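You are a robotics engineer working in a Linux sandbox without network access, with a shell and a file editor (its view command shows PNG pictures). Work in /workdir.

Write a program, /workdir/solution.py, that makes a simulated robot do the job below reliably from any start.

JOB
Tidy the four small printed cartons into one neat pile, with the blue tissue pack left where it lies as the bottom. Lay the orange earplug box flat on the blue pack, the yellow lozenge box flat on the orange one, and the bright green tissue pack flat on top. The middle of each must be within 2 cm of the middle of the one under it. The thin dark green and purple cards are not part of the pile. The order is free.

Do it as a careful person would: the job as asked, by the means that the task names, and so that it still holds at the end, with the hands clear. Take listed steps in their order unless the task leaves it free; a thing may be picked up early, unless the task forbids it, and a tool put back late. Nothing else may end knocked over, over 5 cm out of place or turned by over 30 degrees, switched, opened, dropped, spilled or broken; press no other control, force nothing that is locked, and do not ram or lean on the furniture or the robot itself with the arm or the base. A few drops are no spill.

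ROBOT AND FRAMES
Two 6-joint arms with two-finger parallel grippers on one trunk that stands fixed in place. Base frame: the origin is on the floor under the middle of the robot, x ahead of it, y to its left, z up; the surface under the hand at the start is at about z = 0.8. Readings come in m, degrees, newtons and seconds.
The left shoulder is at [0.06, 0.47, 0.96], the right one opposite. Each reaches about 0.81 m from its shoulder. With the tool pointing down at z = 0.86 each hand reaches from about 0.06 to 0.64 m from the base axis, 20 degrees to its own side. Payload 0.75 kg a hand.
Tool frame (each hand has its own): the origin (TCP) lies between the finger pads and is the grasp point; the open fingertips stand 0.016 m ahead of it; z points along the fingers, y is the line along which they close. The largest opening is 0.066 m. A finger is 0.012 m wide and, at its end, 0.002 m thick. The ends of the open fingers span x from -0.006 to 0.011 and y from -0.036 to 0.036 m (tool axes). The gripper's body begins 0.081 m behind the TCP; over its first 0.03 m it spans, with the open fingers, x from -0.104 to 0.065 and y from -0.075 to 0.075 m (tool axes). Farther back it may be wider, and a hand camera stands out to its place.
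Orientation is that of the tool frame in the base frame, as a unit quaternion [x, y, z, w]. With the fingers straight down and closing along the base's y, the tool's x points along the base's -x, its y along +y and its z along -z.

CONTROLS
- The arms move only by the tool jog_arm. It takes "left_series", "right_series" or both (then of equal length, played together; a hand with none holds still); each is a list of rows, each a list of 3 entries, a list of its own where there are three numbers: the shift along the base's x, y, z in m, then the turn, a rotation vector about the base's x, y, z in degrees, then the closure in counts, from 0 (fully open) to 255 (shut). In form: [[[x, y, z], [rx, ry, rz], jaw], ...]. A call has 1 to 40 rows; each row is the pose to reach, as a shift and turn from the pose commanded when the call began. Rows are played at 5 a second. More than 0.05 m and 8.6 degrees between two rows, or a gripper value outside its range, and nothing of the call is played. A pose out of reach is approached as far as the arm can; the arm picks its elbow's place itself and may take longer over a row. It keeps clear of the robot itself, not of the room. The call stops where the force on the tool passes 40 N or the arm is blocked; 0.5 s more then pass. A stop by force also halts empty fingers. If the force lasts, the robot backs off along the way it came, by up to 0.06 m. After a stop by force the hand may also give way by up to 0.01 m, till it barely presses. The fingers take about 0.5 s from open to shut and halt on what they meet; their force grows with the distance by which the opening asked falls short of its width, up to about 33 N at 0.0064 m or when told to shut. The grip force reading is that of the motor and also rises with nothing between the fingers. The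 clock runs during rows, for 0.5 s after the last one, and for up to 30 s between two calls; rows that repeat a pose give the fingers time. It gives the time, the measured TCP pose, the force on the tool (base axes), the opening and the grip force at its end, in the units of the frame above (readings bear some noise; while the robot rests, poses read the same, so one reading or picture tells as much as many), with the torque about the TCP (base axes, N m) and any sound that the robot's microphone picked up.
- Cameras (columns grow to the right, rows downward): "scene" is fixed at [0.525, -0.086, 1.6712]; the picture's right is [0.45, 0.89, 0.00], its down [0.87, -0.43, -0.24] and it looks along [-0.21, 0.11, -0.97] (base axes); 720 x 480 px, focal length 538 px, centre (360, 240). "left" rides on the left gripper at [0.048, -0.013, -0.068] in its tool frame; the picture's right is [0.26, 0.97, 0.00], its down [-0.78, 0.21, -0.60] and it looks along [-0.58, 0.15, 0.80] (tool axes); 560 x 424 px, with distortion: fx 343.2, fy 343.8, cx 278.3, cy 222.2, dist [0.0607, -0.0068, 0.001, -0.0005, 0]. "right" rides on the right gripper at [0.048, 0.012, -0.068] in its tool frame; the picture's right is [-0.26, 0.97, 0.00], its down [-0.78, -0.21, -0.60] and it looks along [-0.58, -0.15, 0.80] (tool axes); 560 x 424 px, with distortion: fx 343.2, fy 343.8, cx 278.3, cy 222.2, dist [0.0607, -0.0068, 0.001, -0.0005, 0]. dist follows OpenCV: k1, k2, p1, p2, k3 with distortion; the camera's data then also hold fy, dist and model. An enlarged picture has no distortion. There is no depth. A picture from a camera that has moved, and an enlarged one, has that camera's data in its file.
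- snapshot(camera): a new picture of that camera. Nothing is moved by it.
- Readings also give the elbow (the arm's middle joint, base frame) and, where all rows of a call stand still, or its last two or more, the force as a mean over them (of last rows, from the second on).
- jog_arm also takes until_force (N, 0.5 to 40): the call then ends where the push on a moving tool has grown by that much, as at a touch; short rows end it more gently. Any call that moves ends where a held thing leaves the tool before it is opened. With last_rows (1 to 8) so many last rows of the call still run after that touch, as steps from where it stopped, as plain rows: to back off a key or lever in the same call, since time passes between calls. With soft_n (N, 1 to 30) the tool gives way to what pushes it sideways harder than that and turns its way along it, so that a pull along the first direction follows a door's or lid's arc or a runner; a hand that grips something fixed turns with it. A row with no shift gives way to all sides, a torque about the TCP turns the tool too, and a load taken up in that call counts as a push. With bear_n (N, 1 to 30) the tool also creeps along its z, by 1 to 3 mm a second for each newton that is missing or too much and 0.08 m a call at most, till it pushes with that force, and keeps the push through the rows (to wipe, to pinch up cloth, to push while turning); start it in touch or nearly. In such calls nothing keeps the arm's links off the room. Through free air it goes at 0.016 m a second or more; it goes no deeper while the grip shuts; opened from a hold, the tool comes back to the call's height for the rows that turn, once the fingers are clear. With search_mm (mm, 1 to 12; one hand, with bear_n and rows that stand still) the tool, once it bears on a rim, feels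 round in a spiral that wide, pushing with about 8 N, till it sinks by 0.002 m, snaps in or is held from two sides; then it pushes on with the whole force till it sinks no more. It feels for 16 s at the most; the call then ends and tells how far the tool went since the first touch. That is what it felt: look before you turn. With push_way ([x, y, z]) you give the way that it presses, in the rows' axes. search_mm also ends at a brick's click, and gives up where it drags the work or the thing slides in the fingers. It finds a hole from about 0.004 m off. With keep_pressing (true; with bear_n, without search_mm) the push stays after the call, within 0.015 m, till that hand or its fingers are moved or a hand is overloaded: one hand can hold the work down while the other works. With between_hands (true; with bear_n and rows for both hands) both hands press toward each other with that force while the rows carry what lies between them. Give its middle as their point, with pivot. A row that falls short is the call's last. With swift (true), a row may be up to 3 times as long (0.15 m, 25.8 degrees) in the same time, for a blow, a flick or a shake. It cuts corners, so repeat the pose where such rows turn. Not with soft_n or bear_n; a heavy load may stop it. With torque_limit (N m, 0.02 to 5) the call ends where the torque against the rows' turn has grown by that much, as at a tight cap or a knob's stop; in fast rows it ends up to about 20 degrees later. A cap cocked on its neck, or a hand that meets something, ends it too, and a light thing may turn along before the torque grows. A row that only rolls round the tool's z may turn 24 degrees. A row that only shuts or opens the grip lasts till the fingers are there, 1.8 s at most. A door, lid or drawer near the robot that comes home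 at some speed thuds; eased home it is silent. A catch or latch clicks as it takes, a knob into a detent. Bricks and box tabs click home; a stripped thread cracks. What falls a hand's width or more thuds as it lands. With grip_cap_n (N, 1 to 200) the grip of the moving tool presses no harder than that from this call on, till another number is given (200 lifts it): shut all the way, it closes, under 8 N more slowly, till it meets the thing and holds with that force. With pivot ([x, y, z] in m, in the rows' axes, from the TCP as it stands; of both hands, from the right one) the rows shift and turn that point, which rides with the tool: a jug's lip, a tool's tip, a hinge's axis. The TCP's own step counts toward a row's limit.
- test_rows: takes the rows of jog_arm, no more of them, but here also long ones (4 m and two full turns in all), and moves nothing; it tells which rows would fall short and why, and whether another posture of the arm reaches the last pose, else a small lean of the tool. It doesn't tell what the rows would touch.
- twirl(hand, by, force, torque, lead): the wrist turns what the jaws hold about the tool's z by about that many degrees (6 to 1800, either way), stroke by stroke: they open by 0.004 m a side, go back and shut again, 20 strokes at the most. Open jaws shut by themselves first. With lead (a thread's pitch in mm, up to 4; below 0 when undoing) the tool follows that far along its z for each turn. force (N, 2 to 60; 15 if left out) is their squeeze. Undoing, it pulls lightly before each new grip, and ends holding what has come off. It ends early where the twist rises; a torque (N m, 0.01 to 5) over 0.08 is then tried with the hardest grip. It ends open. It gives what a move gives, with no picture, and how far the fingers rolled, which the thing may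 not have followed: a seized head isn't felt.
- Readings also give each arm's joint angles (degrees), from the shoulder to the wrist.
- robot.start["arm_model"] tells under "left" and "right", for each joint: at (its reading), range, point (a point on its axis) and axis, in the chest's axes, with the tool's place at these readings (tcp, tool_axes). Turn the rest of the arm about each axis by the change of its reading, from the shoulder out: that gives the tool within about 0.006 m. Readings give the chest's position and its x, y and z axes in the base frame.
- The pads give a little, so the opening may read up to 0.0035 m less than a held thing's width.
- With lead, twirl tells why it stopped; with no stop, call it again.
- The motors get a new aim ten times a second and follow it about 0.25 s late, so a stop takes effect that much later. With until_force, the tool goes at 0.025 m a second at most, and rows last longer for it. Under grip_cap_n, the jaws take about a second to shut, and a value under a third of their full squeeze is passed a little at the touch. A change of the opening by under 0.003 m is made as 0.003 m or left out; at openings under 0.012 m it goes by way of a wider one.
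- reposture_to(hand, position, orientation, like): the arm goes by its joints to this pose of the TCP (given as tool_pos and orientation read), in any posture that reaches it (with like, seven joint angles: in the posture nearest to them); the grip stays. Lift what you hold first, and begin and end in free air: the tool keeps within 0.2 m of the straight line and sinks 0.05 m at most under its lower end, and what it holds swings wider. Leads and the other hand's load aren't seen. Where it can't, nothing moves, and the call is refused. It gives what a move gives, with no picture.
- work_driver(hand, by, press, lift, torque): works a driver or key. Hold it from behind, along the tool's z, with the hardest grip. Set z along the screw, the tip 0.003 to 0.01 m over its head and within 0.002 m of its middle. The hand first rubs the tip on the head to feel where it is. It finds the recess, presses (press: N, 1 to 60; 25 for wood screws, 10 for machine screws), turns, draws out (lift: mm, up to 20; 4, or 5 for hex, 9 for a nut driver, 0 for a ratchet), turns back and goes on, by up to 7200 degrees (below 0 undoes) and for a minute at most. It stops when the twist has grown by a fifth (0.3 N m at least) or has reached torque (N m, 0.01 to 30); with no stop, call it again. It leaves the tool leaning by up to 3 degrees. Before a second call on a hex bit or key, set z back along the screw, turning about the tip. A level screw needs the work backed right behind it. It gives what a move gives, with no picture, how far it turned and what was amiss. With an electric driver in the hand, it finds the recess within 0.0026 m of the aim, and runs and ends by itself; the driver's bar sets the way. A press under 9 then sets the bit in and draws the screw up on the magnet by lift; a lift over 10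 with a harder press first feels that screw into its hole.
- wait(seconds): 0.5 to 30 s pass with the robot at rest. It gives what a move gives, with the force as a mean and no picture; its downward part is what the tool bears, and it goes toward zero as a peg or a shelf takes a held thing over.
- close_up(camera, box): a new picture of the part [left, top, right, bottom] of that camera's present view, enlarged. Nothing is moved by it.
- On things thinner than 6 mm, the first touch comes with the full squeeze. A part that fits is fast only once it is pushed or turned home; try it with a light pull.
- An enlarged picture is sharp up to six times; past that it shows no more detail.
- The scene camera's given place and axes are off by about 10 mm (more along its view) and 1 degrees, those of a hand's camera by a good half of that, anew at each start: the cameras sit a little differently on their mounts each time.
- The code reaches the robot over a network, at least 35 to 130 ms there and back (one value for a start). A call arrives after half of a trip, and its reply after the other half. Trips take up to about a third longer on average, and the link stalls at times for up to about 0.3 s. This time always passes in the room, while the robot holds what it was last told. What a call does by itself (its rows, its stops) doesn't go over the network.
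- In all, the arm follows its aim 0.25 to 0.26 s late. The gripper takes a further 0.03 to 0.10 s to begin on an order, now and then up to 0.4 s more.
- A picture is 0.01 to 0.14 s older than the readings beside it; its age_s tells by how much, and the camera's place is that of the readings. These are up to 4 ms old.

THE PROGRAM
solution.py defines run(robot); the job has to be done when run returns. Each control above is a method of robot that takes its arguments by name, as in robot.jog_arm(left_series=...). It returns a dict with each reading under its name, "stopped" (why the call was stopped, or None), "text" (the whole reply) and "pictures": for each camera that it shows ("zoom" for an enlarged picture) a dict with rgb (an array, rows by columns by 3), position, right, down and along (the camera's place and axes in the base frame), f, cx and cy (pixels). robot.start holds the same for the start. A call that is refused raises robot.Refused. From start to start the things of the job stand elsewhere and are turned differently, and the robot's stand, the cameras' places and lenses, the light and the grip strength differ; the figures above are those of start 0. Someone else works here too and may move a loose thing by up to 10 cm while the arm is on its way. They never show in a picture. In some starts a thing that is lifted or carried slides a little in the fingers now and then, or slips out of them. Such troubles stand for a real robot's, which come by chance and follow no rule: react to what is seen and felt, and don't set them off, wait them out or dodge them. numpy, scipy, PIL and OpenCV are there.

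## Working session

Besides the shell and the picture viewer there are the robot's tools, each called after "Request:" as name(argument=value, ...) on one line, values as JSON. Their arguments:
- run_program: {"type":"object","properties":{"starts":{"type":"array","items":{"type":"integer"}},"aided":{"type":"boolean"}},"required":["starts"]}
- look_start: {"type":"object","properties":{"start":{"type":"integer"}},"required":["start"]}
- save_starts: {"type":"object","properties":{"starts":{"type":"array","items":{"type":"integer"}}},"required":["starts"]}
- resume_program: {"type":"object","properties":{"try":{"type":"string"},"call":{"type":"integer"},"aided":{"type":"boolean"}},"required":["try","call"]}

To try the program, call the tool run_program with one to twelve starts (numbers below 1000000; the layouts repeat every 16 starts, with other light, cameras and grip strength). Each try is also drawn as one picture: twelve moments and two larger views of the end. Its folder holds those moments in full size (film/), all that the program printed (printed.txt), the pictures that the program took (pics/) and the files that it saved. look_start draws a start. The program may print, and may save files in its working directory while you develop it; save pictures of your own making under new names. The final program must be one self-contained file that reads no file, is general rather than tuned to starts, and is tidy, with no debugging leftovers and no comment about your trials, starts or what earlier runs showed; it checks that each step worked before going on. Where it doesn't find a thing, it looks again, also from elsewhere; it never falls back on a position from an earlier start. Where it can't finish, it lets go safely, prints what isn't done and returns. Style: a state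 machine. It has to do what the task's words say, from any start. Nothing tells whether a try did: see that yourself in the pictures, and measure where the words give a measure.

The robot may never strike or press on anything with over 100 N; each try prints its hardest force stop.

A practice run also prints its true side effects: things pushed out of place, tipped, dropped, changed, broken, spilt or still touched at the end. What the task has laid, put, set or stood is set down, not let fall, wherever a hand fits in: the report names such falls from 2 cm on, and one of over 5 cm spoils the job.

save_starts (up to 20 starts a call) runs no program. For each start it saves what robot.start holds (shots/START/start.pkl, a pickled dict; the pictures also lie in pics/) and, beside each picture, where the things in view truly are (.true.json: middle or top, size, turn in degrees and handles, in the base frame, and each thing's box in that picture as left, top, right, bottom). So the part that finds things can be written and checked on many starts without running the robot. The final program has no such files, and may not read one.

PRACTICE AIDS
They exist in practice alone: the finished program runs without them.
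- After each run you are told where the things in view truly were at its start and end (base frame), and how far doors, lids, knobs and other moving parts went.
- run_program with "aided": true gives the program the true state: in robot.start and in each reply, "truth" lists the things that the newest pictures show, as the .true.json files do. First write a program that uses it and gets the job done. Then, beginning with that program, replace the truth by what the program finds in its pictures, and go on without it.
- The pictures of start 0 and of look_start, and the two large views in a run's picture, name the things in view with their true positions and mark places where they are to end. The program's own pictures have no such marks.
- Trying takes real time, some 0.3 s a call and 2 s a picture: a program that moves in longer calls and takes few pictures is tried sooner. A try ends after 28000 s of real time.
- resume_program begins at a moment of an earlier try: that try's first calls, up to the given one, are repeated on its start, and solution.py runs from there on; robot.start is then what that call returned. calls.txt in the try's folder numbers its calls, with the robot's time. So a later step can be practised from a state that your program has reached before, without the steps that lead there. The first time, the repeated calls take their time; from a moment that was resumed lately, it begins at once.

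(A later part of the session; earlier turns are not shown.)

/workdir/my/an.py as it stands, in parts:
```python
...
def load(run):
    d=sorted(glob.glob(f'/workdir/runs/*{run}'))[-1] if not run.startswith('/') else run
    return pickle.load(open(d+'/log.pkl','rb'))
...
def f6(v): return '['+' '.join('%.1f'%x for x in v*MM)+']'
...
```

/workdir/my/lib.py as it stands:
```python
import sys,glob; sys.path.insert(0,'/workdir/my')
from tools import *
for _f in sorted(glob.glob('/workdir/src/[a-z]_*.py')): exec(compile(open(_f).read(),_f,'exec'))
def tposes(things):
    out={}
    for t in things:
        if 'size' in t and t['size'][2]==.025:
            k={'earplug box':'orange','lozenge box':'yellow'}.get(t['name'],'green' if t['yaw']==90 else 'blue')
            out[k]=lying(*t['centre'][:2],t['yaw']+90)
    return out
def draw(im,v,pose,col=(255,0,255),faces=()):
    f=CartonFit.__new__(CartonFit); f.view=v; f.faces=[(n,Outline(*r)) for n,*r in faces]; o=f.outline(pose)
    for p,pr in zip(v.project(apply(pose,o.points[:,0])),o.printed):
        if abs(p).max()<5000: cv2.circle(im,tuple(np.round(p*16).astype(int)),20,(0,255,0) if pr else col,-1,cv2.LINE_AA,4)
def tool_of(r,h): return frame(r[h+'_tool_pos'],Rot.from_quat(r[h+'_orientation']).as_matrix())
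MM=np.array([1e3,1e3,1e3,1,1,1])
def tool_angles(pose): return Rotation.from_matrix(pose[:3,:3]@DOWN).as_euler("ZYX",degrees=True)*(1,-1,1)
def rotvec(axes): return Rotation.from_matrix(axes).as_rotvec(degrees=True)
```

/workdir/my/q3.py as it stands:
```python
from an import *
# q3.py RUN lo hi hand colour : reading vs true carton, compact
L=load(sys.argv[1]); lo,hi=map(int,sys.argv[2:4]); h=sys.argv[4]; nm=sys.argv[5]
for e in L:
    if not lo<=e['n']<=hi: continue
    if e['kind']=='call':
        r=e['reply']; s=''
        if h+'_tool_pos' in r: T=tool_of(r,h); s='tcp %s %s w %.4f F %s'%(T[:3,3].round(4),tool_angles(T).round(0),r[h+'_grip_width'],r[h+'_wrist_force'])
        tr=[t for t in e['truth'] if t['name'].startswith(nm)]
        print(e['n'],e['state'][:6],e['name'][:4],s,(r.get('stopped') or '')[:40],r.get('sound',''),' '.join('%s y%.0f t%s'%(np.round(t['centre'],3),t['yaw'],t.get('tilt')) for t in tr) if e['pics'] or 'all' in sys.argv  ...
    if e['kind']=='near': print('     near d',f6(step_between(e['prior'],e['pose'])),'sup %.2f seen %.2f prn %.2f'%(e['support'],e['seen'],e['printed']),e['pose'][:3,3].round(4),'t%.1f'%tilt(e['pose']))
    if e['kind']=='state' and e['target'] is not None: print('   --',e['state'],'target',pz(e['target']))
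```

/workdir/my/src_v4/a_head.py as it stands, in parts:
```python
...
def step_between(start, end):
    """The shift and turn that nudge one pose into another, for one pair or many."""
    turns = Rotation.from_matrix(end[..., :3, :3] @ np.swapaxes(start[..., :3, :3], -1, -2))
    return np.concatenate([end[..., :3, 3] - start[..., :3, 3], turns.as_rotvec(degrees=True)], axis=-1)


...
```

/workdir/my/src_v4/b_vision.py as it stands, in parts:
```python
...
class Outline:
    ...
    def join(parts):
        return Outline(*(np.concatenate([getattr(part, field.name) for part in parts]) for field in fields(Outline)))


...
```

View /workdir/my/a.png

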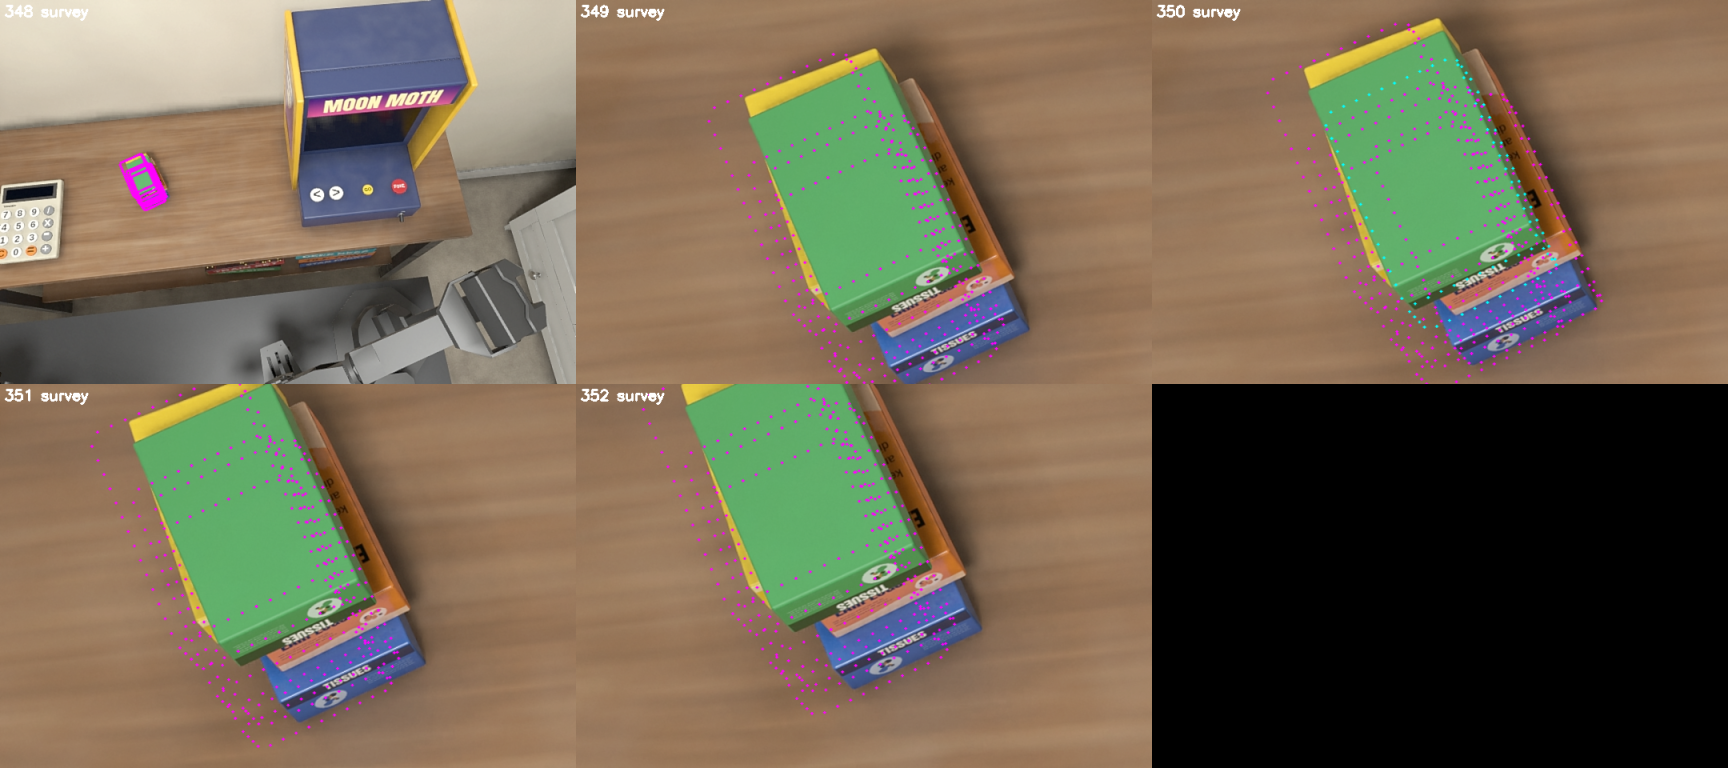

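```bash
cd /workdir/my && python - <<'EOF'
from an import *
L=load('023_start224')
for e in L:
    if 318<=e['n']<=344:
        if e['kind']=='call':
            r=e['reply']; s=''
            if 'left_tool_pos' in r: T=tool_of(r,'left'); s='%s %s w%.4f F%s'%(T[:3,3].round(4),tool_angles(T).round(0),r['left_grip_width'],np.round(r['left_wrist_force']))
            print(e['n'],e['state'][:5],s,' '.join('%s%s t%d'%(t['name'][0],np.round(t['centre'],3),t['tilt']) for t in e['truth'] if t['name'][0] in 'l' or (t['name'][0]=='t' and t['centre'][2]>.83)))
        if e['kind']=='track': print('    track',f6(step_between(e['prior'],e['pose'])))
EOF
python q3.py 023_start210 320 327 left tis | cut -c1-150
```

```text
318 appro [0.442  0.098  0.8278] [24. 42. -3.] w0.0658 F[ 1. -7. 15.] 
319 grasp [0.4412 0.1016 0.8258] [23. 42. -2.] w0.0508 F[-2. -1. 14.] l[0.49  0.043 0.868] t162
320 grasp  l[0.49  0.043 0.868] t162
321 grasp [0.4399 0.109  0.8414] [21. 41.  1.] w0.0508 F[-1.  1. -9.] l[0.492 0.042 0.862] t180
322 grasp  l[0.492 0.042 0.862] t180
    track [0.4 0.7 -0.2 0.3 -0.4 0.3]
323 carry [0.4714 0.0235 0.9339] [21. 43. -1.] w0.0511 F[-14.  26.  -3.] l[0.492 0.042 0.862] t180 t[0.475 0.031 0.902] t175
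324 carry  l[0.492 0.042 0.862] t180 t[0.475 0.031 0.902] t175
    track [8.7 -0.5 16.2 -0.1 -4.5 -0.6]
325 carry  l[0.492 0.042 0.862] t180 t[0.475 0.031 0.902] t175
326 set_d [0.4712 0.0219 0.9325] [20. 38. -0.] w0.0511 F[-17.  27.  -4.] l[0.492 0.042 0.862] t180 t[0.473 0.029 0.9  ] t179
327 set_d  l[0.492 0.042 0.862] t180 t[0.473 0.029 0.9  ] t179
    track [0.0 0.0 0.1 0.0 0.0 -0.1]
328 set_d [0.4706 0.0229 0.9253] [20. 38.  0.] w0.0511 F[-1. -1.  4.] l[0.492 0.042 0.862] t180 t[0.472 0.03  0.894] t179
329 set_d [0.4709 0.0231 0.9251] [20. 38.  0.] w0.0511 F[-3.  2.  2.] l[0.492 0.042 0.862] t180 t[0.472 0.03  0.893] t179
330 set_d [0.4717 0.0227 0.9249] [20. 38.  0.] w0.0511 F[-0. -2.  5.] l[0.492 0.042 0.862] t180 t[0.473 0.03  0.893] t179
331 set_d [0.4718 0.0225 0.9228] [20. 38.  0.] w0.0511 F[ 3. -6.  6.] l[0.492 0.042 0.862] t180 t[0.473 0.03  0.891] t179
332 set_d [0.4719 0.0225 0.9195] [19. 38.  0.] w0.0511 F[-4.  5.  4.] l[0.492 0.042 0.862] t180 t[0.473 0.03  0.888] t180
333 set_d [0.4722 0.0221 0.9192] [20. 38.  0.] w0.0511 F[-1. -0.  5.] l[0.492 0.042 0.862] t180 t[0.473 0.029 0.887] t180
334 set_d [0.4724 0.0221 0.919 ] [20. 38.  0.] w0.0511 F[-6.  7.  4.] l[0.492 0.042 0.862] t180 t[0.473 0.029 0.887] t180
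335 set_d [0.4727 0.0219 0.9183] [20. 38. -0.] w0.0511 F[ 2. -5.  8.] l[0.492 0.041 0.862] t180 t[0.474 0.029 0.887] t180
336 set_d [0.4739 0.0218 0.9167] [20. 38. -0.] w0.0514 F[  8. -13.  10.] l[0.493 0.041 0.862] t180 t[0.475 0.029 0.886] t180
337 set_d [0.4737 0.0218 0.9146] [20. 38. -0.] w0.0511 F[  7. -14.  10.] l[0.493 0.041 0.862] t180 t[0.475 0.029 0.886] t180
338 set_d [0.4743 0.0218 0.9134] [20. 39. -1.] w0.0511 F[  6. -12.  10.] l[0.493 0.041 0.862] t180 t[0.475 0.029 0.886] t180
339 set_d [0.4742 0.0222 0.9112] [20. 39. -0.] w0.0514 F[  7. -14.   9.] l[0.493 0.042 0.862] t180 t[0.475 0.029 0.886] t180
340 set_d [0.4743 0.0222 0.911 ] [20. 39. -1.] w0.0511 F[ 5. -8.  9.] l[0.493 0.042 0.862] t180 t[0.475 0.029 0.886] t180
341 set_d [0.4742 0.0224 0.911 ] [20. 39. -0.] w0.0511 F[-9. 17.  1.] l[0.493 0.042 0.862] t180 t[0.475 0.029 0.887] t180
342 relea [0.4731 0.0236 0.9073] [19. 38.  1.] w0.0661 F[-10.  18.   0.] l[0.493 0.042 0.862] t180 t[0.475 0.029 0.887] t180
343 relea [0.4437 0.0104 0.9495] [20. 38. -0.] w0.0661 F[-1.  2. -8.] l[0.493 0.042 0.862] t180 t[0.475 0.029 0.887] t180
344 relea [0.4439 0.0108 0.9705] [20. 38. -1.] w0.0661 F[-14.  28.  -6.] l[0.493 0.042 0.862] t180 t[0.475 0.029 0.887] t180
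320 approa jog_ tcp [0.3799 0.0199 0.9348] [-110.   20.   -0.] w 0.0659 F [-14.0, 14.8, -1.7]   
321 approa snap    [ 0.483 -0.016  0.812] y-1 t0 [ 0.373 -0.003  0.826] y120 t90
     near d [4.8 3.7 -5.1 1.3 -5.5 -6.3] sup 0.95 seen 0.62 prn 0.41 [ 0.3857 -0.0062  0.8209] t85.4
322 approa jog_ tcp [0.3766 0.0184 0.9125] [-117.   17.    5.] w 0.0659 F [13.5, -15.1, 0.2]   
323 approa snap    [ 0.483 -0.016  0.812] y-1 t0 [ 0.373 -0.003  0.826] y120 t90
     near d [0.4 0.2 0.2 -0.9 -0.3 -0.4] sup 0.95 seen 0.57 prn 0.46 [ 0.3861 -0.006   0.8211] t84.7
324 approa jog_ tcp [0.3765 0.0142 0.8945] [-118.   17.    6.] w 0.0659 F [1.3, -1.0, 6.4]   
325 approa snap    [ 0.483 -0.016  0.812] y-1 t0 [ 0.373 -0.003  0.826] y120 t90
     near d [0.6 -0.9 -0.5 -1.1 -0.2 -0.3] sup 0.93 seen 0.62 prn 0.40 [ 0.3867 -0.0069  0.8206] t84.1
326 approa jog_ tcp [0.3755 0.0069 0.8704] [-118.   18.    6.] w 0.0659 F [1.8, -1.4, 5.2]   
   -- approach target (0.345 0.003 0.813 h71 t0.0)
327 push jog_ tcp [0.3737 0.0068 0.8662] [-118.   18.    6.] w 0.0240 F [-9.3, 10.0, 0.4]   
```

```bash
cd /workdir && ls my my/src && wc -l my/src/* && cat my/src/a_head.py my/src/e_arm.py
```

```text
my:
a.png
an.py
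b.png
build.sh
colors.py
data.py
dev.py
dev_park.py
e1.py
e2.py
e3.py
e4.py
e5.py
e6.py
e7.py
e8.py
e9.py
ed.py
fake.py
finger.pkl
fingerfit.py
first.pkl
hook.py
kin.py
lib.py
mkresume.py
mounts.pkl
multi.py
orange.pkl
q.py
q2.py
q3.py
q4.py
q5.py
sab.py
scenes0.png
scenes1.png
scenes2.png
scenes3.png
src_v1
src_v2
src_v3
src_v4
t1.py
t10.py
t11.pkl
t11.py
t12.py
t13.py
t2.py
t3.py
t4.pkl
t4.py
t5.py
t6.py
t7.py
t8.pkl
t8.py
t9.py
t_close.py
t_cov.py
t_depth.py
t_fric.py
t_fric2.py
t_fric3.py
t_fric4.py
t_fric5.py
t_hand.py
t_held.py
t_mount.py
t_off.py
t_orange.py
t_orange2.py
t_plan.py
t_rej.py
t_room.py
t_room2.py
t_scene.py
t_search.py
t_smoke.py
tools.pyls: cannot access 'my/src': No such file or directory
```

```bash
cd /workdir && cat my/src/f_plan.py
```

```text
cat: my/src/f_plan.py: No such file or directory
```

```bash
cd /workdir && cat my/src/g_job.py
```

```text
cat: my/src/g_job.py: No such file or directory
```

```bash
cd /workdir && ls . src && cat my/build.sh && wc -l src/* && cat src/a_head.py src/e_arm.py
```

```text
.:
my
pics
runs
shots
solution.py
src
start0

src:
a_head.py
b_vision.py
c_find.py
d_room.py
d_scene.py
e_arm.py
f_plan.py
g_job.py
#!/bin/bash
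# build.sh [dev [extra.py]]
cd /workdir; cat src/[a-z]_*.py > solution.py
if [ "$1" = dev ]; then cat my/dev.py >> solution.py; [ -n "$2" ] && cat my/$2 >> solution.py; fi
python -c "import ast;ast.parse(open('/workdir/solution.py').read())"; wc -l solution.py
   88 src/a_head.py
  225 src/b_vision.py
  227 src/c_find.py
  115 src/d_room.py
   77 src/d_scene.py
  193 src/e_arm.py
  274 src/f_plan.py
  354 src/g_job.py
 1553 total
"""Piles the orange, yellow and green cartons on the blue tissue pack."""

import itertools
from dataclasses import dataclass, fields
from enum import Enum, auto

import cv2
import numpy as np
from scipy.spatial.transform import Rotation

PILE = ("blue", "orange", "yellow", "green")
HANDS = ("left", "right")
TABLE = 0.8
HALF = np.array([0.0425, 0.026, 0.0125])  # half a carton's length, width and thickness
THICKNESS = 2 * HALF[2]
OPENING = 0.066
UP = np.array([0.0, 0.0, 1.0])
SIGNS = np.array(list(itertools.product((-1, 1), repeat=3)), float)

# Corners of one finger in the tool frame; y counts from the edge of the opening.
FINGER = np.array([
    [0.0009, -0.0007, 0.016], [0.0106, -0.0007, 0.016], [0.0009, 0.0013, 0.016], [0.0106, 0.0013, 0.016],
    [-0.0207, 0.0052, -0.0452], [0.027, 0.0052, -0.0452], [-0.0207, 0.0271, -0.0452], [0.0232, 0.0271, -0.0452]])


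# ---------------------------------------------------------------- geometry

def frame(position=(0, 0, 0), axes=np.eye(3)):
    pose = np.eye(4)
    pose[:3, :3], pose[:3, 3] = axes, position
    return pose


def turn(axis, degrees):
    return Rotation.from_euler(axis, degrees, degrees=True).as_matrix()


def apply(pose, points):
    return points @ np.swapaxes(pose[..., :3, :3], -1, -2) + (pose[..., None, :3, 3] if pose.ndim > 2 else pose[:3, 3])


def nudged(pose, steps):
    """The pose shifted (m) and turned about its own origin (degrees), for one step or many."""
    steps = np.asarray(steps, float)
    out = np.broadcast_to(pose, steps.shape[:-1] + (4, 4)).copy()
    out[..., :3, :3] = Rotation.from_rotvec(steps[..., 3:], degrees=True).as_matrix() @ pose[:3, :3]
    out[..., :3, 3] += steps[..., :3]
    return out


def shifted(pose, shift):
    return frame(pose[:3, 3] + shift, pose[:3, :3])


def step_between(start, end):
    """The shift and turn that nudge one pose into another, for one pair or many."""
    turns = Rotation.from_matrix(end[..., :3, :3] @ np.swapaxes(start[..., :3, :3], -1, -2))
    return np.concatenate([end[..., :3, 3] - start[..., :3, 3], turns.as_rotvec(degrees=True)], axis=-1)


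def heading(pose):
    return np.degrees(np.arctan2(pose[1, 0], pose[0, 0]))


def tilt(pose):
    return np.degrees(np.arccos(min(1.0, abs(pose[2, 2]))))


def apart(one, other):
    return np.linalg.norm(one[:2, 3] - other[:2, 3])


def lying(x, y, yaw, level=0):
    return frame((x, y, TABLE + HALF[2] + level * THICKNESS), turn("z", yaw))


def finger_corners(side, width):
    return (FINGER + (0, width / 2, 0)) * (1, side, 1)


def ramp(values, low, high):
    return np.clip((values - low) / (high - low), 0, 1)


def padded_mean(values, filler, least):
    """The mean of the values, filled up to a least number of them."""
    return (values.sum() + filler * max(least - len(values), 0)) / max(len(values), least)


# ---------------------------------------------------------------- the arms

DOWN = np.diag([-1.0, 1.0, -1.0])  # the tool's axes with the fingers straight down
UPPER_ARM, FOREARM, WRIST_TO_TCP = np.hypot(0.06, 0.3), 0.3, 0.2
LONGEST_ROW = 0.048, 8.2
STRETCHED = 55  # the elbow's bend below which the joints' friction alone can read as an overload
SAG = np.array([[0, 1.15, 0, 0, 0, 0], [0, 0.68, 0.42, 0, 0, 0]])  # degrees, with upper arm and forearm held level
SLACK = np.array([0.15, 0.4, 0.32, 0.1, 0.2, 0.12])  # degrees by which friction makes an unloaded joint trail its aim


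class Trouble(Exception):
    """A step didn't work out; the job goes on from a fresh look."""


class Overload(Trouble):
    """An arm was stopped by the force on its tool."""


def tool_axes(yaw, pitch):
    """The tool's axes; at a positive pitch the fingers point ahead along the yaw."""
    return turn("z", yaw) @ turn("y", -pitch) @ DOWN


def frames(positions, axes):
    poses = np.tile(np.eye(4), (len(axes), 1, 1))
    poses[:, :3, :3], poses[:, :3, 3] = axes, positions
    return poses


def line(start, end, stride):
    """Evenly spaced tool poses from start to end."""
    step = step_between(start, end)
    count = int(effort(step, stride)) + 1
    return nudged(start, np.arange(1, count + 1)[:, None] / count * step)


def effort(steps, stride, swing=6.0):
    """How many rows each step takes, if a row shifts by stride or turns by swing."""
    return np.maximum(np.linalg.norm(steps[..., :3], axis=-1) / stride, np.linalg.norm(steps[..., 3:], axis=-1) / swing)


def forearms(joints):
    return Rotation.from_euler("ZY", np.c_[joints[:, 0], joints[:, 1] + joints[:, 2]], degrees=True)


class Arm:
    """The geometry of one arm. Its joints are the waist, the leans of upper arm and forearm, and the wrist's three."""

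    def __init__(self, shoulder):
        self.shoulder = shoulder

    def wrists(self, poses):
        return poses[:, :3, 3] - WRIST_TO_TCP * poses[:, :3, 2]

    def arm_joints(self, wrists):
        """The first three joints' angles that bring the wrist to these places."""
        x, y, z = (wrists - self.shoulder).T
        reach = np.clip(np.sqrt(x * x + y * y + z * z), 0.05, UPPER_ARM + FOREARM - 1e-4)
        lean = np.arctan2(np.hypot(x, y), z) - np.arccos(
            (UPPER_ARM ** 2 + reach ** 2 - FOREARM ** 2) / (2 * UPPER_ARM * reach))
        bend = np.arccos((reach ** 2 - UPPER_ARM ** 2 - FOREARM ** 2) / (2 * UPPER_ARM * FOREARM))
        return np.degrees(np.c_[np.arctan2(y, x), lean, bend])

    def joints(self, poses):
        arm = self.arm_joints(self.wrists(poses))
        wrist = forearms(arm).inv().as_matrix() @ poses[:, :3, :3]
        return np.c_[arm, np.degrees(np.c_[np.arctan2(wrist[:, 1, 2], wrist[:, 0, 2]), np.arccos(np.clip(wrist[:, 2, 2], -1, 1)),
                                           np.arctan2(wrist[:, 2, 1], -wrist[:, 2, 0])])]

    def within_reach(self, pose):
        """The pose, leaned toward the shoulder by as much as it takes to reach it."""
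        axis = np.cross(pose[:3, 2], pose[:3, 3] - self.shoulder)
        poses = nudged(pose, np.arange(0, 12.1, 0.5)[:, None] * np.r_[0, 0, 0, axis / np.linalg.norm(axis)])
        reached = np.linalg.norm(self.wrists(poses) - self.shoulder, axis=1) < UPPER_ARM + FOREARM - 0.007
        return poses[reached.argmax() if reached.any() else -1]

    def elbows(self, joints):
        return self.shoulder + Rotation.from_euler("ZY", joints[:, :2], degrees=True).apply(UPPER_ARM * UP)

    def poses(self, joints):
        forearm = forearms(joints)
        tool = forearm * Rotation.from_euler("ZYZ", joints[:, 3:], degrees=True)
        return frames(self.elbows(joints) + forearm.apply(FOREARM * UP) + tool.apply(WRIST_TO_TCP * UP), tool.as_matrix())

    def aims(self, joints, drags):
        """The poses to command so that the soft joints, moving in these ways, stand at these angles."""
        sag = np.sin(np.radians(np.cumsum(joints[:, 1:3], axis=1))) @ SAG
        return self.poses(joints - sag + drags * (SLACK + 0.45 * abs(sag)))


class Hand(Arm):
    """One arm with its gripper and camera. Its poses are shifted so that they agree with the scene camera's."""

    def __init__(self, robot, name):
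        start = robot.start
        super().__init__(np.array(start["chest position"]) + start["arm_model"][name]["point"][1])
        self.robot, self.name, self.side = robot, name, np.sign(self.shoulder[1])
        self.shift, self.aligned = np.zeros(3), False
        self.jaw = 0
        self.drag = np.zeros(6)  # the way in which each joint last moved, from -1 to 1
        self.mount, self.mount_support = None, 0.0
        self._note(start)

    @property
    def park(self):
        return frame(self.shift + (0.0, 0.26 * self.side, TABLE + 0.15), tool_axes(-105 * self.side, 0))

    @property
    def plate(self):
        """The plate that carries the arms, as an obstacle."""
        return box((-0.4, -1, 0), (0.2, 1, TABLE + 0.04), frame(self.shift))

    def realign(self, shift):
        self.shift, self.shoulder, self.pose = self.shift + shift, self.shoulder + shift, shifted(self.pose, shift)
        self.aligned = True

    def _note(self, reading):
        axes = Rotation.from_quat(reading[f"{self.name}_orientation"]).as_matrix()
        self.pose = frame(self.shift + reading[f"{self.name}_tool_pos"], axes)
        self.width = reading[f"{self.name}_grip_width"]

    def _play(self, steps, **options):
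        rows = []
        for last, step in zip(np.r_[np.zeros((1, 6)), steps], steps):
            rows += list(np.linspace(last, step, int(effort(step - last, *LONGEST_ROW)) + 2)[1:])
        series = [[row[:3].tolist(), row[3:].tolist(), self.jaw] for row in rows]
        reading = self.robot.jog_arm(**{f"{self.name}_series": series}, **options)
        self._note(reading)
        if reading["stopped"]:
            self.drag = np.sign(SAG.sum(0))  # the aim is now the measured pose, and the arm hangs in its friction
            kind = Overload if "force" in reading["stopped"] else Trouble
            raise kind(f"the {self.name} arm was stopped: {reading['stopped']}")

    def _steer(self, poses):
        joints, drags = self.joints(np.r_[self.pose[None], poses]), [self.drag]
        for change in np.diff(joints, axis=0):
            drags.append(np.clip(drags[-1] + change / 0.12, -1, 1))
        self.drag, aims = drags[-1], self.aims(joints, np.array(drags))
        self._play(step_between(aims[0], np.r_[aims[1:], aims[-1:]]))

    def follow(self, path):
        """Moves through closely spaced poses, a few at a time, so that errors don't add up."""
        for part in np.array_split(path, (len(path) + 9) // 10):
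            try:
                self._steer(part)
            except Overload:
                if self.joints(self.pose[None])[0, 2] > STRETCHED:
                    raise
                self._steer(part[effort(step_between(self.pose, part), 0.028).argmin():])

    def go(self, goal, stride=0.028):
        self.follow(line(self.pose, goal, stride))

    def settle(self, goal, stride=0.028, within=0.002, tries=4):
        """Goes to a pose nearby and corrects what the soft joints leave over."""
        for _ in range(tries):
            error = step_between(self.pose, goal)
            if abs(error[:3]).max() < within and np.linalg.norm(error[3:]) < 1.0:
                return
            self.go(goal, stride)

    def ease(self, rise):
        """Takes back this much of a downward push, so that the hand stays where it is when it lets go."""
        self._play(np.array([[0, 0, rise, 0, 0, 0]]))

    def stroke(self, shift, force):
        """Comes down on what lies just beneath the fingertips and moves on by this shift, bearing on it."""
        shares = np.r_[np.zeros(8), np.linspace(0, 1, round(np.linalg.norm(shift) / 0.005))]
        self._play(shares[:, None] * np.r_[shift, 0, 0, 0], bear_n=force, push_way=(-UP).tolist())

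    def set_jaw(self, jaw, **options):
        self.jaw = jaw
        self._play(np.zeros((3, 6)), **options)

    def look(self):
        """A view from the hand's camera; the open fingers in it tell how the camera sits on its mount."""
        picture = self.robot.snapshot(camera=self.name)["pictures"][self.name]
        if self.mount is None or (self.jaw == 0 and self.mount_support < 0.88):
            mount, support = find_mount(View(picture), shifted(self.pose, -self.shift))
            if self.mount is None or support > self.mount_support:
                self.mount, self.mount_support = mount, support
        view = View(picture)
        view.pose = self.pose @ self.mount
        for side in (-1, 1):
            view.hidden |= view.silhouette(apply(self.pose, finger_corners(side, self.width)))
        return view

    def draw_back(self):
        """From the starting pose straight back from the table, and on to the parking place."""
        x, y, z = self.pose[:3, 3]
        self.go(frame((min(x, 0.19), self.side * np.clip(self.side * y, 0.15, 0.24), max(z, TABLE + 0.2)), self.pose[:3, :3]))
        self.go(self.park)
```

```bash
cd /workdir && cat src/f_plan.py
```

```text
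# ---------------------------------------------------------------- planning

PAD = np.array([0.005, 0.0, 0.008])  # the middle of the finger pads in the tool frame
NEAR_GAZE, FAR_GAZE = ((-0.03, 0, 0.1), 10), ((-0.09, 0, 0.18), -15)  # a point in the tool frame to look at, and a pitch
TIP_HEIGHT = 0.0055  # how far the fingertips stay above a carton's underside
BACK_OFF, LIFT = 0.05, 0.03  # the straight ways to and from a carton: along the fingers, and upward
SLIDING, TIPPING = 0.07, 0.04  # how far the fingertips go to slide a carton, and to tip one over
HOPELESS = 60.0  # a cost at which a pose is not worth trying
WORKING, TRAVELLING = (0.008, -0.002, 0.004), (0.025, 0.003, 0.035)  # room from things, wanted and least; from the table
DETOURS = list(itertools.product((-0.08, 0, 0.08), (-0.08, 0, 0.08), (-0.02, 0.02, 0.06, 0.12))) + [(0, 0, 0)]
EXTRA_MOVE = 3.5  # the cost of one more move, such as putting a carton down on the way to take it anew


def gripper_balls(width):
    """Balls (x, y, z, radius in the tool frame) that wrap the fingers and the gripper's body."""
    balls = [(*point, 0.0) for side in (-1, 1) for share in (0, 0.15, 0.3, 0.5, 0.75, 1)
             for point in np.average(finger_corners(side, width).reshape(2, 4, 3), 0, (1 - share, share))]
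    for side in (-1, 1):
        balls += [(0.034, side * 0.048, -0.055, 0.01), (0.054, side * 0.0135, -0.076, 0.016)]
        balls += [(side * (0.032 - 0.17 * abs(y)), y, z, 0.006) for y in np.linspace(-0.072, 0.072, 7) for z in (-0.084, -0.102)]
        balls += [(x, side * 0.018, z, 0.006) for x in (-0.108, -0.085, -0.062) for z in (-0.098, -0.132)]
    return np.array(balls + [(0, 0, z, 0.042) for z in (-0.13, -0.165, -0.2)])


def holds():
    """The ways to hold a carton across its width, as the tool's poses in the carton's frame, and their costs."""
    poses, costs = [], []
    for pitch, along in itertools.product(range(-30, 56, 5), (0, -0.01, 0.01, -0.02, 0.02)):
        axes = tool_axes(0, pitch)
        height = TIP_HEIGHT - HALF[2] - (FINGER[:4] @ axes[2]).min()
        poses.append(frame((along - axes[0] @ PAD, 0, height), axes))
        costs.append(((pitch - 12) / 45) ** 2 + (along / 0.016) ** 2)
    return np.array(poses), np.array(costs)


def leeways(rolls=(0,), skews=(0,), sideways=(0,)):
    """Small departures from a carton's pose, either way round, and their costs."""
    poses, costs = [], []
    for half_turn, roll, skew, aside in itertools.product((0, 180), rolls, skews, sideways):
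        axes = turn("z", half_turn + skew) @ turn("x", roll)
        poses.append(frame((0, aside, height_of(frame(axes=axes)) - HALF[2]), axes))
        costs.append((roll / 7) ** 2 + 1.6 * (abs(skew) / 10) ** 0.9 + (aside / 0.005) ** 2)
    return np.array(poses), np.array(costs)


def shortfall(margin, wanted, least):
    """A cost that is 0 at the wanted margin, 1 at the least one, and soars beyond that."""
    share = np.maximum((wanted - margin) / (wanted - least), 0)
    return share ** 2 + 200 * np.maximum(share - 1, 0) ** 2


def straddling(poses, costs):
    """These leeways, with a cost for each hold that grows as the fingertips come near the carton on their way down."""
    tips = np.array([finger_corners(side, OPENING)[:2] - back * UP for side in (-1, 1) for back in np.arange(0, 0.03, 0.003)])
    room = gaps(apply(poses[None] @ HOLDS[:, None], tips.reshape(-1, 3)), [(np.eye(4), HALF)]).min(-1)
    return poses, costs + 2 * shortfall(room, 0.0063, 0.0035)


RANDOM = np.random.default_rng(0)
BALLS, SHUT_BALLS = gripper_balls(OPENING), gripper_balls(0.0)
HOLDS, HOLD_COSTS = holds()
EXACT = leeways()
PICKING = straddling(*leeways((0, -5, 5, -10, 10), (0, -8, 8), (0, -0.002, 0.002)))
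LAYING = leeways((0, -5, 5, -10, 10, -15, 15), (0, -6, 6, -12, 12, -20, 20, -30, 30, -45, 45, -65, 65, 90))


def backed_off(poses, distance=BACK_OFF):
    return poses @ frame((0, 0, -distance))


def raised(poses, height):
    return frame((0, 0, height)) @ poses


@dataclass(eq=False)
class Move:
    name: str  # the carton that is moved
    onto: str  # the carton that it goes on, or None for the table
    source: np.ndarray  # the pose that it has
    target: np.ndarray  # the pose that it is to have
    hand: Hand
    hold: np.ndarray  # the tool's pose in the carton's frame
    picking: np.ndarray  # the leeway taken at either end
    laying: np.ndarray
    cost: float
    shove: np.ndarray = None  # for a carton that is pushed instead, the way of the push in its own frame

    @property
    def half_turn(self):
        """The turn of the carton's own frame, if it is taken the other way round."""
        return frame(axes=turn("z", 180 * (self.picking[0, 0] < 0)))

    @property
    def laid(self):
        """The carton's own frame within the target's."""
        return self.laying @ self.half_turn


class Planner:
    """Chooses grips and routes that keep the arms within their reach and clear of things."""

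    def __init__(self, room, cartons, failures=()):
        """failures lists the moves that didn't work out; similar ones are shunned."""
        self.room, self.cartons, self.failures = room, cartons, failures

    def things(self, without=None):
        return self.room.low + [(pose, HALF) for name, pose in self.cartons.items() if name != without]

    def cost(self, hand, poses, things, clear=WORKING, balls=BALLS):
        """How awkward each tool pose is."""
        joints = hand.joints(poses)
        cost = (shortfall(UPPER_ARM + FOREARM - np.linalg.norm(hand.wrists(poses) - hand.shoulder, axis=1), 0.06, 0.011)
                + shortfall(175 - abs(joints[:, [3, 5]]).max(1), 25, 9) + shortfall(126 - joints[:, 4], 18, 7)
                + shortfall(joints[:, 4], 32, 16) + shortfall(81 - joints[:, 1], 10, 3) + shortfall(160 - joints[:, 2], 15, 3))
        good = cost < HOPELESS
        points, wrists, elbows = apply(poses[good], balls[:, :3]), hand.wrists(poses[good]), hand.elbows(joints[good])
        forearm = wrists[:, None] + np.linspace(0, 1, 7)[:, None] * (elbows - wrists)[:, None]
        tall = np.minimum((gaps(points, self.room.tall) - balls[:, 3]).min(1), gaps(forearm, self.room.tall).min(1) - 0.04)
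        floor = (points[..., 2] - balls[:, 3]).min(1) - TABLE
        cost[good] += (2 * shortfall(tall - 0.03 * (not hand.aligned), 0.03, 0.008) + shortfall(floor, clear[2], 0.0005)
                       + shortfall((gaps(points, things + [hand.plate]) - balls[:, 3]).min(1), *clear[:2]))
        return cost

    def berths(self, hand, carton, leeway, things):
        """For each hold, the least cost of working at a carton with this pose, and the leeway that gives it."""
        poses = (carton @ leeway[0][None] @ HOLDS[:, None]).reshape(-1, 4, 4)
        cost = self.cost(hand, poses, things)
        good = cost < HOPELESS
        for way in (backed_off(poses[good]), raised(poses[good], LIFT)) if good.any() else ():
            cost[good] = np.maximum(cost[good], self.cost(hand, way, things))
        cost = cost.reshape(len(HOLDS), -1) + leeway[1]
        return cost.min(1), leeway[0][cost.argmin(1)]

    def _shunned(self, name, hand, holds):
        return sum(0.5 * np.exp(-(np.linalg.norm(step_between(move.hold, holds)[..., 3:], axis=-1) / 15) ** 2)
                   for move in self.failures if move.name == name and move.hand is hand)

    def _best(self, name, onto, target, picks, lays):
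        options = []
        for hand in picks:
            costs = picks[hand][0] + lays[hand][0] + HOLD_COSTS + self._shunned(name, hand, HOLDS)
            k = costs.argmin()
            options.append(Move(name, onto, self.cartons[name], target, hand, HOLDS[k],
                                picks[hand][1][k], lays[hand][1][k], costs[k]))
        return min(options, key=lambda move: move.cost)

    def lookouts(self):
        """Places on the table which, looked at from above, show all of it that the arms can reach."""
        return [apply(self.room.edge, np.array([x, y, 0])) for y in (0.0, -0.2, 0.22) for x in (-0.29, -0.11)]

    def vantage(self, hand, place, gaze):
        """A good pose for looking at a place, and its cost."""
        point, pitch = gaze
        yaws, leans = np.array(list(itertools.product(range(-90, 91, 15), (-10, 0, 10)))).T
        axes = np.array([tool_axes(yaw, pitch + lean) for yaw, lean in zip(yaws, leans)])
        poses = frames(place - axes @ point, axes)
        costs = self.cost(hand, poses, self.things(), TRAVELLING) + (leans / 20) ** 2 + (yaws / 180) ** 2
        costs += shortfall(gaps(place, self.room.tall), 0.2, 0.0) + 0.2 * RANDOM.random(len(costs))
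        return poses[costs.argmin()], costs.min()

    def free_spots(self, name):
        """Poses on the open table where the carton could be put down."""
        places = np.array(list(itertools.product(np.arange(0.28, 0.56, 0.055), np.arange(-0.18, 0.19, 0.06), [TABLE + HALF[2]])))
        room = gaps(places, self.things(name) + self.room.tall) * self.room.within(places, 0.07)
        return [lying(x, y, yaw) for x, y, _ in places[room >= min(0.065, np.sort(room)[-5])] for yaw in (0, 45, -45)]

    def lift(self, hands, name, onto):
        """The next lift toward having a carton lie on another one; onto None only clears it away."""
        things = self.things(name)
        picks = {hand: self.berths(hand, self.cartons[name], PICKING, things) for hand in hands}
        options = []
        if onto:
            target = raised(self.cartons[onto], THICKNESS)
            lays = {hand: self.berths(hand, target, LAYING, things) for hand in hands}
            options.append(self._best(name, onto, target, picks, lays))
            if options[0].cost < EXTRA_MOVE + 1:
                return options[0]
        for spot in self.free_spots(name):
            stops = {hand: self.berths(hand, spot, EXACT, things) for hand in hands}
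            options.append(self._best(name, None, spot, picks, stops))
            options[-1].cost += apart(spot, self.cartons[name])
            if onto:
                options[-1].cost += EXTRA_MOVE + self._best(name, onto, target, stops, lays).cost
        return min(options, key=lambda move: move.cost)

    def _push(self, hands, name, yaw):
        """The best push in this direction, if it is free. A leaning carton is shoved from the side; another one is
        dragged by its top, which tips it over if it is higher than long."""
        pose, things, way = self.cartons[name], self.things(name), turn("z", yaw)[:, 0]
        points = apply(pose, SKIN)
        length, height = np.ptp(points @ way), np.ptp(points[:, 2])
        tip, tools = pose[:3, 3] + (height / 2 + 0.008) * UP, itertools.product(range(0, 360, 45), (-25, -10, 5, 20, 35, 50))
        stroke, lane, sink, target = SLIDING, SLIDING, 0.008, shifted(pose, SLIDING * way)
        if leans(pose):
            tip, tools = pose[:3, 3] - (length / 2 + 0.012) * way, itertools.product((0,), (5, 20, 35, 50))
            sink, target = 0.0, lying(*target[:2, 3], heading(pose))
        elif height > length:
            stroke, lane, sink = TIPPING, height + 0.01, 0.03
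            target = face_up(nudged(pose, np.r_[(way * (length + height) + UP * (length - height)) / 2, 90 * np.cross(UP, way)]))
        swept = points + np.linspace(0.02, lane, 6)[:, None, None] * way
        if gaps(swept, things + self.room.tall).min() < min(gaps(points, things).min(), 0) - 0.003:
            return None
        options = []
        for (twist, pitch), hand in itertools.product(tools, hands):
            axes = tool_axes(yaw + twist, pitch)
            start = frame(tip - axes @ FINGER[int(pitch < 0)], axes)
            path = line(raised(start, -0.008 * (sink > 0)), shifted(start, stroke * way - sink * UP), 0.02)
            hold = np.linalg.inv(pose) @ start
            cost = (self.cost(hand, np.array([start, backed_off(start)]), self.things()).max()
                    + self.cost(hand, np.r_[path, raised(path[-1:], LIFT)], things, balls=SHUT_BALLS).max()
                    + shortfall(gaps(target[:3, 3], things + self.room.tall), 0.09, 0.0)
                    + ((pitch - 15) / 40) ** 2 + self._shunned(name, hand, hold))
            options.append(Move(name, None, pose, target, hand, hold, np.eye(4), np.eye(4), cost, stroke * way @ pose[:3, :3]))
        return min(options, key=lambda move: move.cost) if self.room.within(target[:3, 3], 0.035) else None

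    def pushes(self, hands, name):
        pose = self.cartons[name]
        if level_of(pose) > 0 and tilt(pose) < 90 - FLAT:
            return []
        x, y = pose[:2, abs(pose[2, :2]).argmin()]
        yaws = np.degrees(np.arctan2(y, x)) + np.arange(0, 360, 45 if tilt(pose) < FLAT else 90)
        return list(filter(None, (self._push(hands, name, yaw) for yaw in yaws)))

    def next_move(self, hands, name, onto, movable):
        """The lift of a carton; or, where that is awkward, a move that makes it easier: a push, or the lift of another one."""
        direct = self.lift(hands, name, onto)
        failed = sum(2 for move in self.failures if apart(move.source, direct.source) < 0.02)
        rating = {direct: direct.cost + failed}
        if rating[direct] < 2 * EXTRA_MOVE:
            return direct
        for first in self.pushes(hands, name) + [self.lift(hands, other, None) for other in movable]:
            if first.cost < min(rating[direct], HOPELESS):
                after = Planner(self.room, {**self.cartons, first.name: first.target}, self.failures)
                rest = after.lift(hands, name, onto).cost if tilt(first.target) < FLAT else HOPELESS / 2
                rating[first] = first.cost + EXTRA_MOVE + rest + failed * (first.name != name)
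        return min(rating, key=rating.get)

    def put_aside(self, hand, name, in_hand):
        """The handiest free pose on the table for a carton that is in the hand."""
        spots = np.array([spot @ leeway for spot in self.free_spots(name) for leeway in EXACT[0]])
        poses = spots @ np.linalg.inv(in_hand)
        costs = self.cost(hand, poses, self.things(name), (0.008, -0.002, 0.002))
        return spots[np.argmin(costs + 0.05 * effort(step_between(hand.pose, poses), 0.028))]

    def route(self, hand, goal, carried=None, in_hand=None):
        """Closely spaced tool poses on the least awkward of many ways to the goal."""
        balls, things = BALLS, self.things(carried)
        if carried:
            points = apply(in_hand, np.array(list(itertools.product((-1, -0.5, 0, 0.5, 1), (-1, 0, 1), (-1, 1)))) * HALF)
            balls = np.r_[BALLS, np.c_[points, np.zeros(len(points))]]
        ends = [np.array([raised(pose, rise) for rise in (0, 0.03, 0.07)]) for pose in (hand.pose, goal)]
        outs, intos = (np.c_[hand.wrists(poses), hand.joints(poses)[:, 3:]] for poses in ends)
        ways = np.array([(outs[0], out, (outs[0] + intos[0]) / 2 + (*detour, 0, 0, 0), into, intos[0])
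                         for out, into, detour in itertools.product(outs, intos, DETOURS)])
        paths = sweep(hand, ways, (2, 14, 14, 2))
        rows = effort(step_between(paths[:, :-1].reshape(-1, 4, 4), paths[:, 1:].reshape(-1, 4, 4)), 0.028).reshape(len(ways), -1)
        costs = self.cost(hand, paths.reshape(-1, 4, 4), things, TRAVELLING, balls).reshape(len(ways), -1)
        toll = 0.1
        if carried:
            toll = toll + 3 * (paths[:, 1:, 2, 3] - TABLE) + 0.5 * ~self.room.within(paths[:, 1:, :3, 3], 0.04)
        best = np.argmin(((costs[:, 1:] + toll) * rows).sum(1))
        if costs[best].max() > HOPELESS + max(costs[best, 0], costs[best, -1]):
            raise Trouble(f"there is no clear way for the {hand.name} arm")
        path = sweep(hand, ways[best][None], (20, 150, 150, 20))[0]
        progress = np.cumsum(effort(step_between(path[:-1], path[1:]), 0.02 if carried else 0.028))
        return path[1:][np.searchsorted(progress, np.linspace(0, progress[-1], int(progress[-1]) + 2)[1:])]


def sweep(arm, ways, counts):
    """Tool poses along ways whose corners give the wrist's place and its three angles, which keeps the wrist from flipping."""
    legs = [np.linspace(ways[:, leg], ways[:, leg + 1], count, endpoint=False, axis=1) for leg, count in enumerate(counts)]
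    points = np.concatenate(legs + [ways[:, -1:]], axis=1).reshape(-1, 6)
    return arm.poses(np.c_[arm.arm_joints(points[:, :3]), points[:, 3:]]).reshape(len(ways), -1, 4, 4)
```

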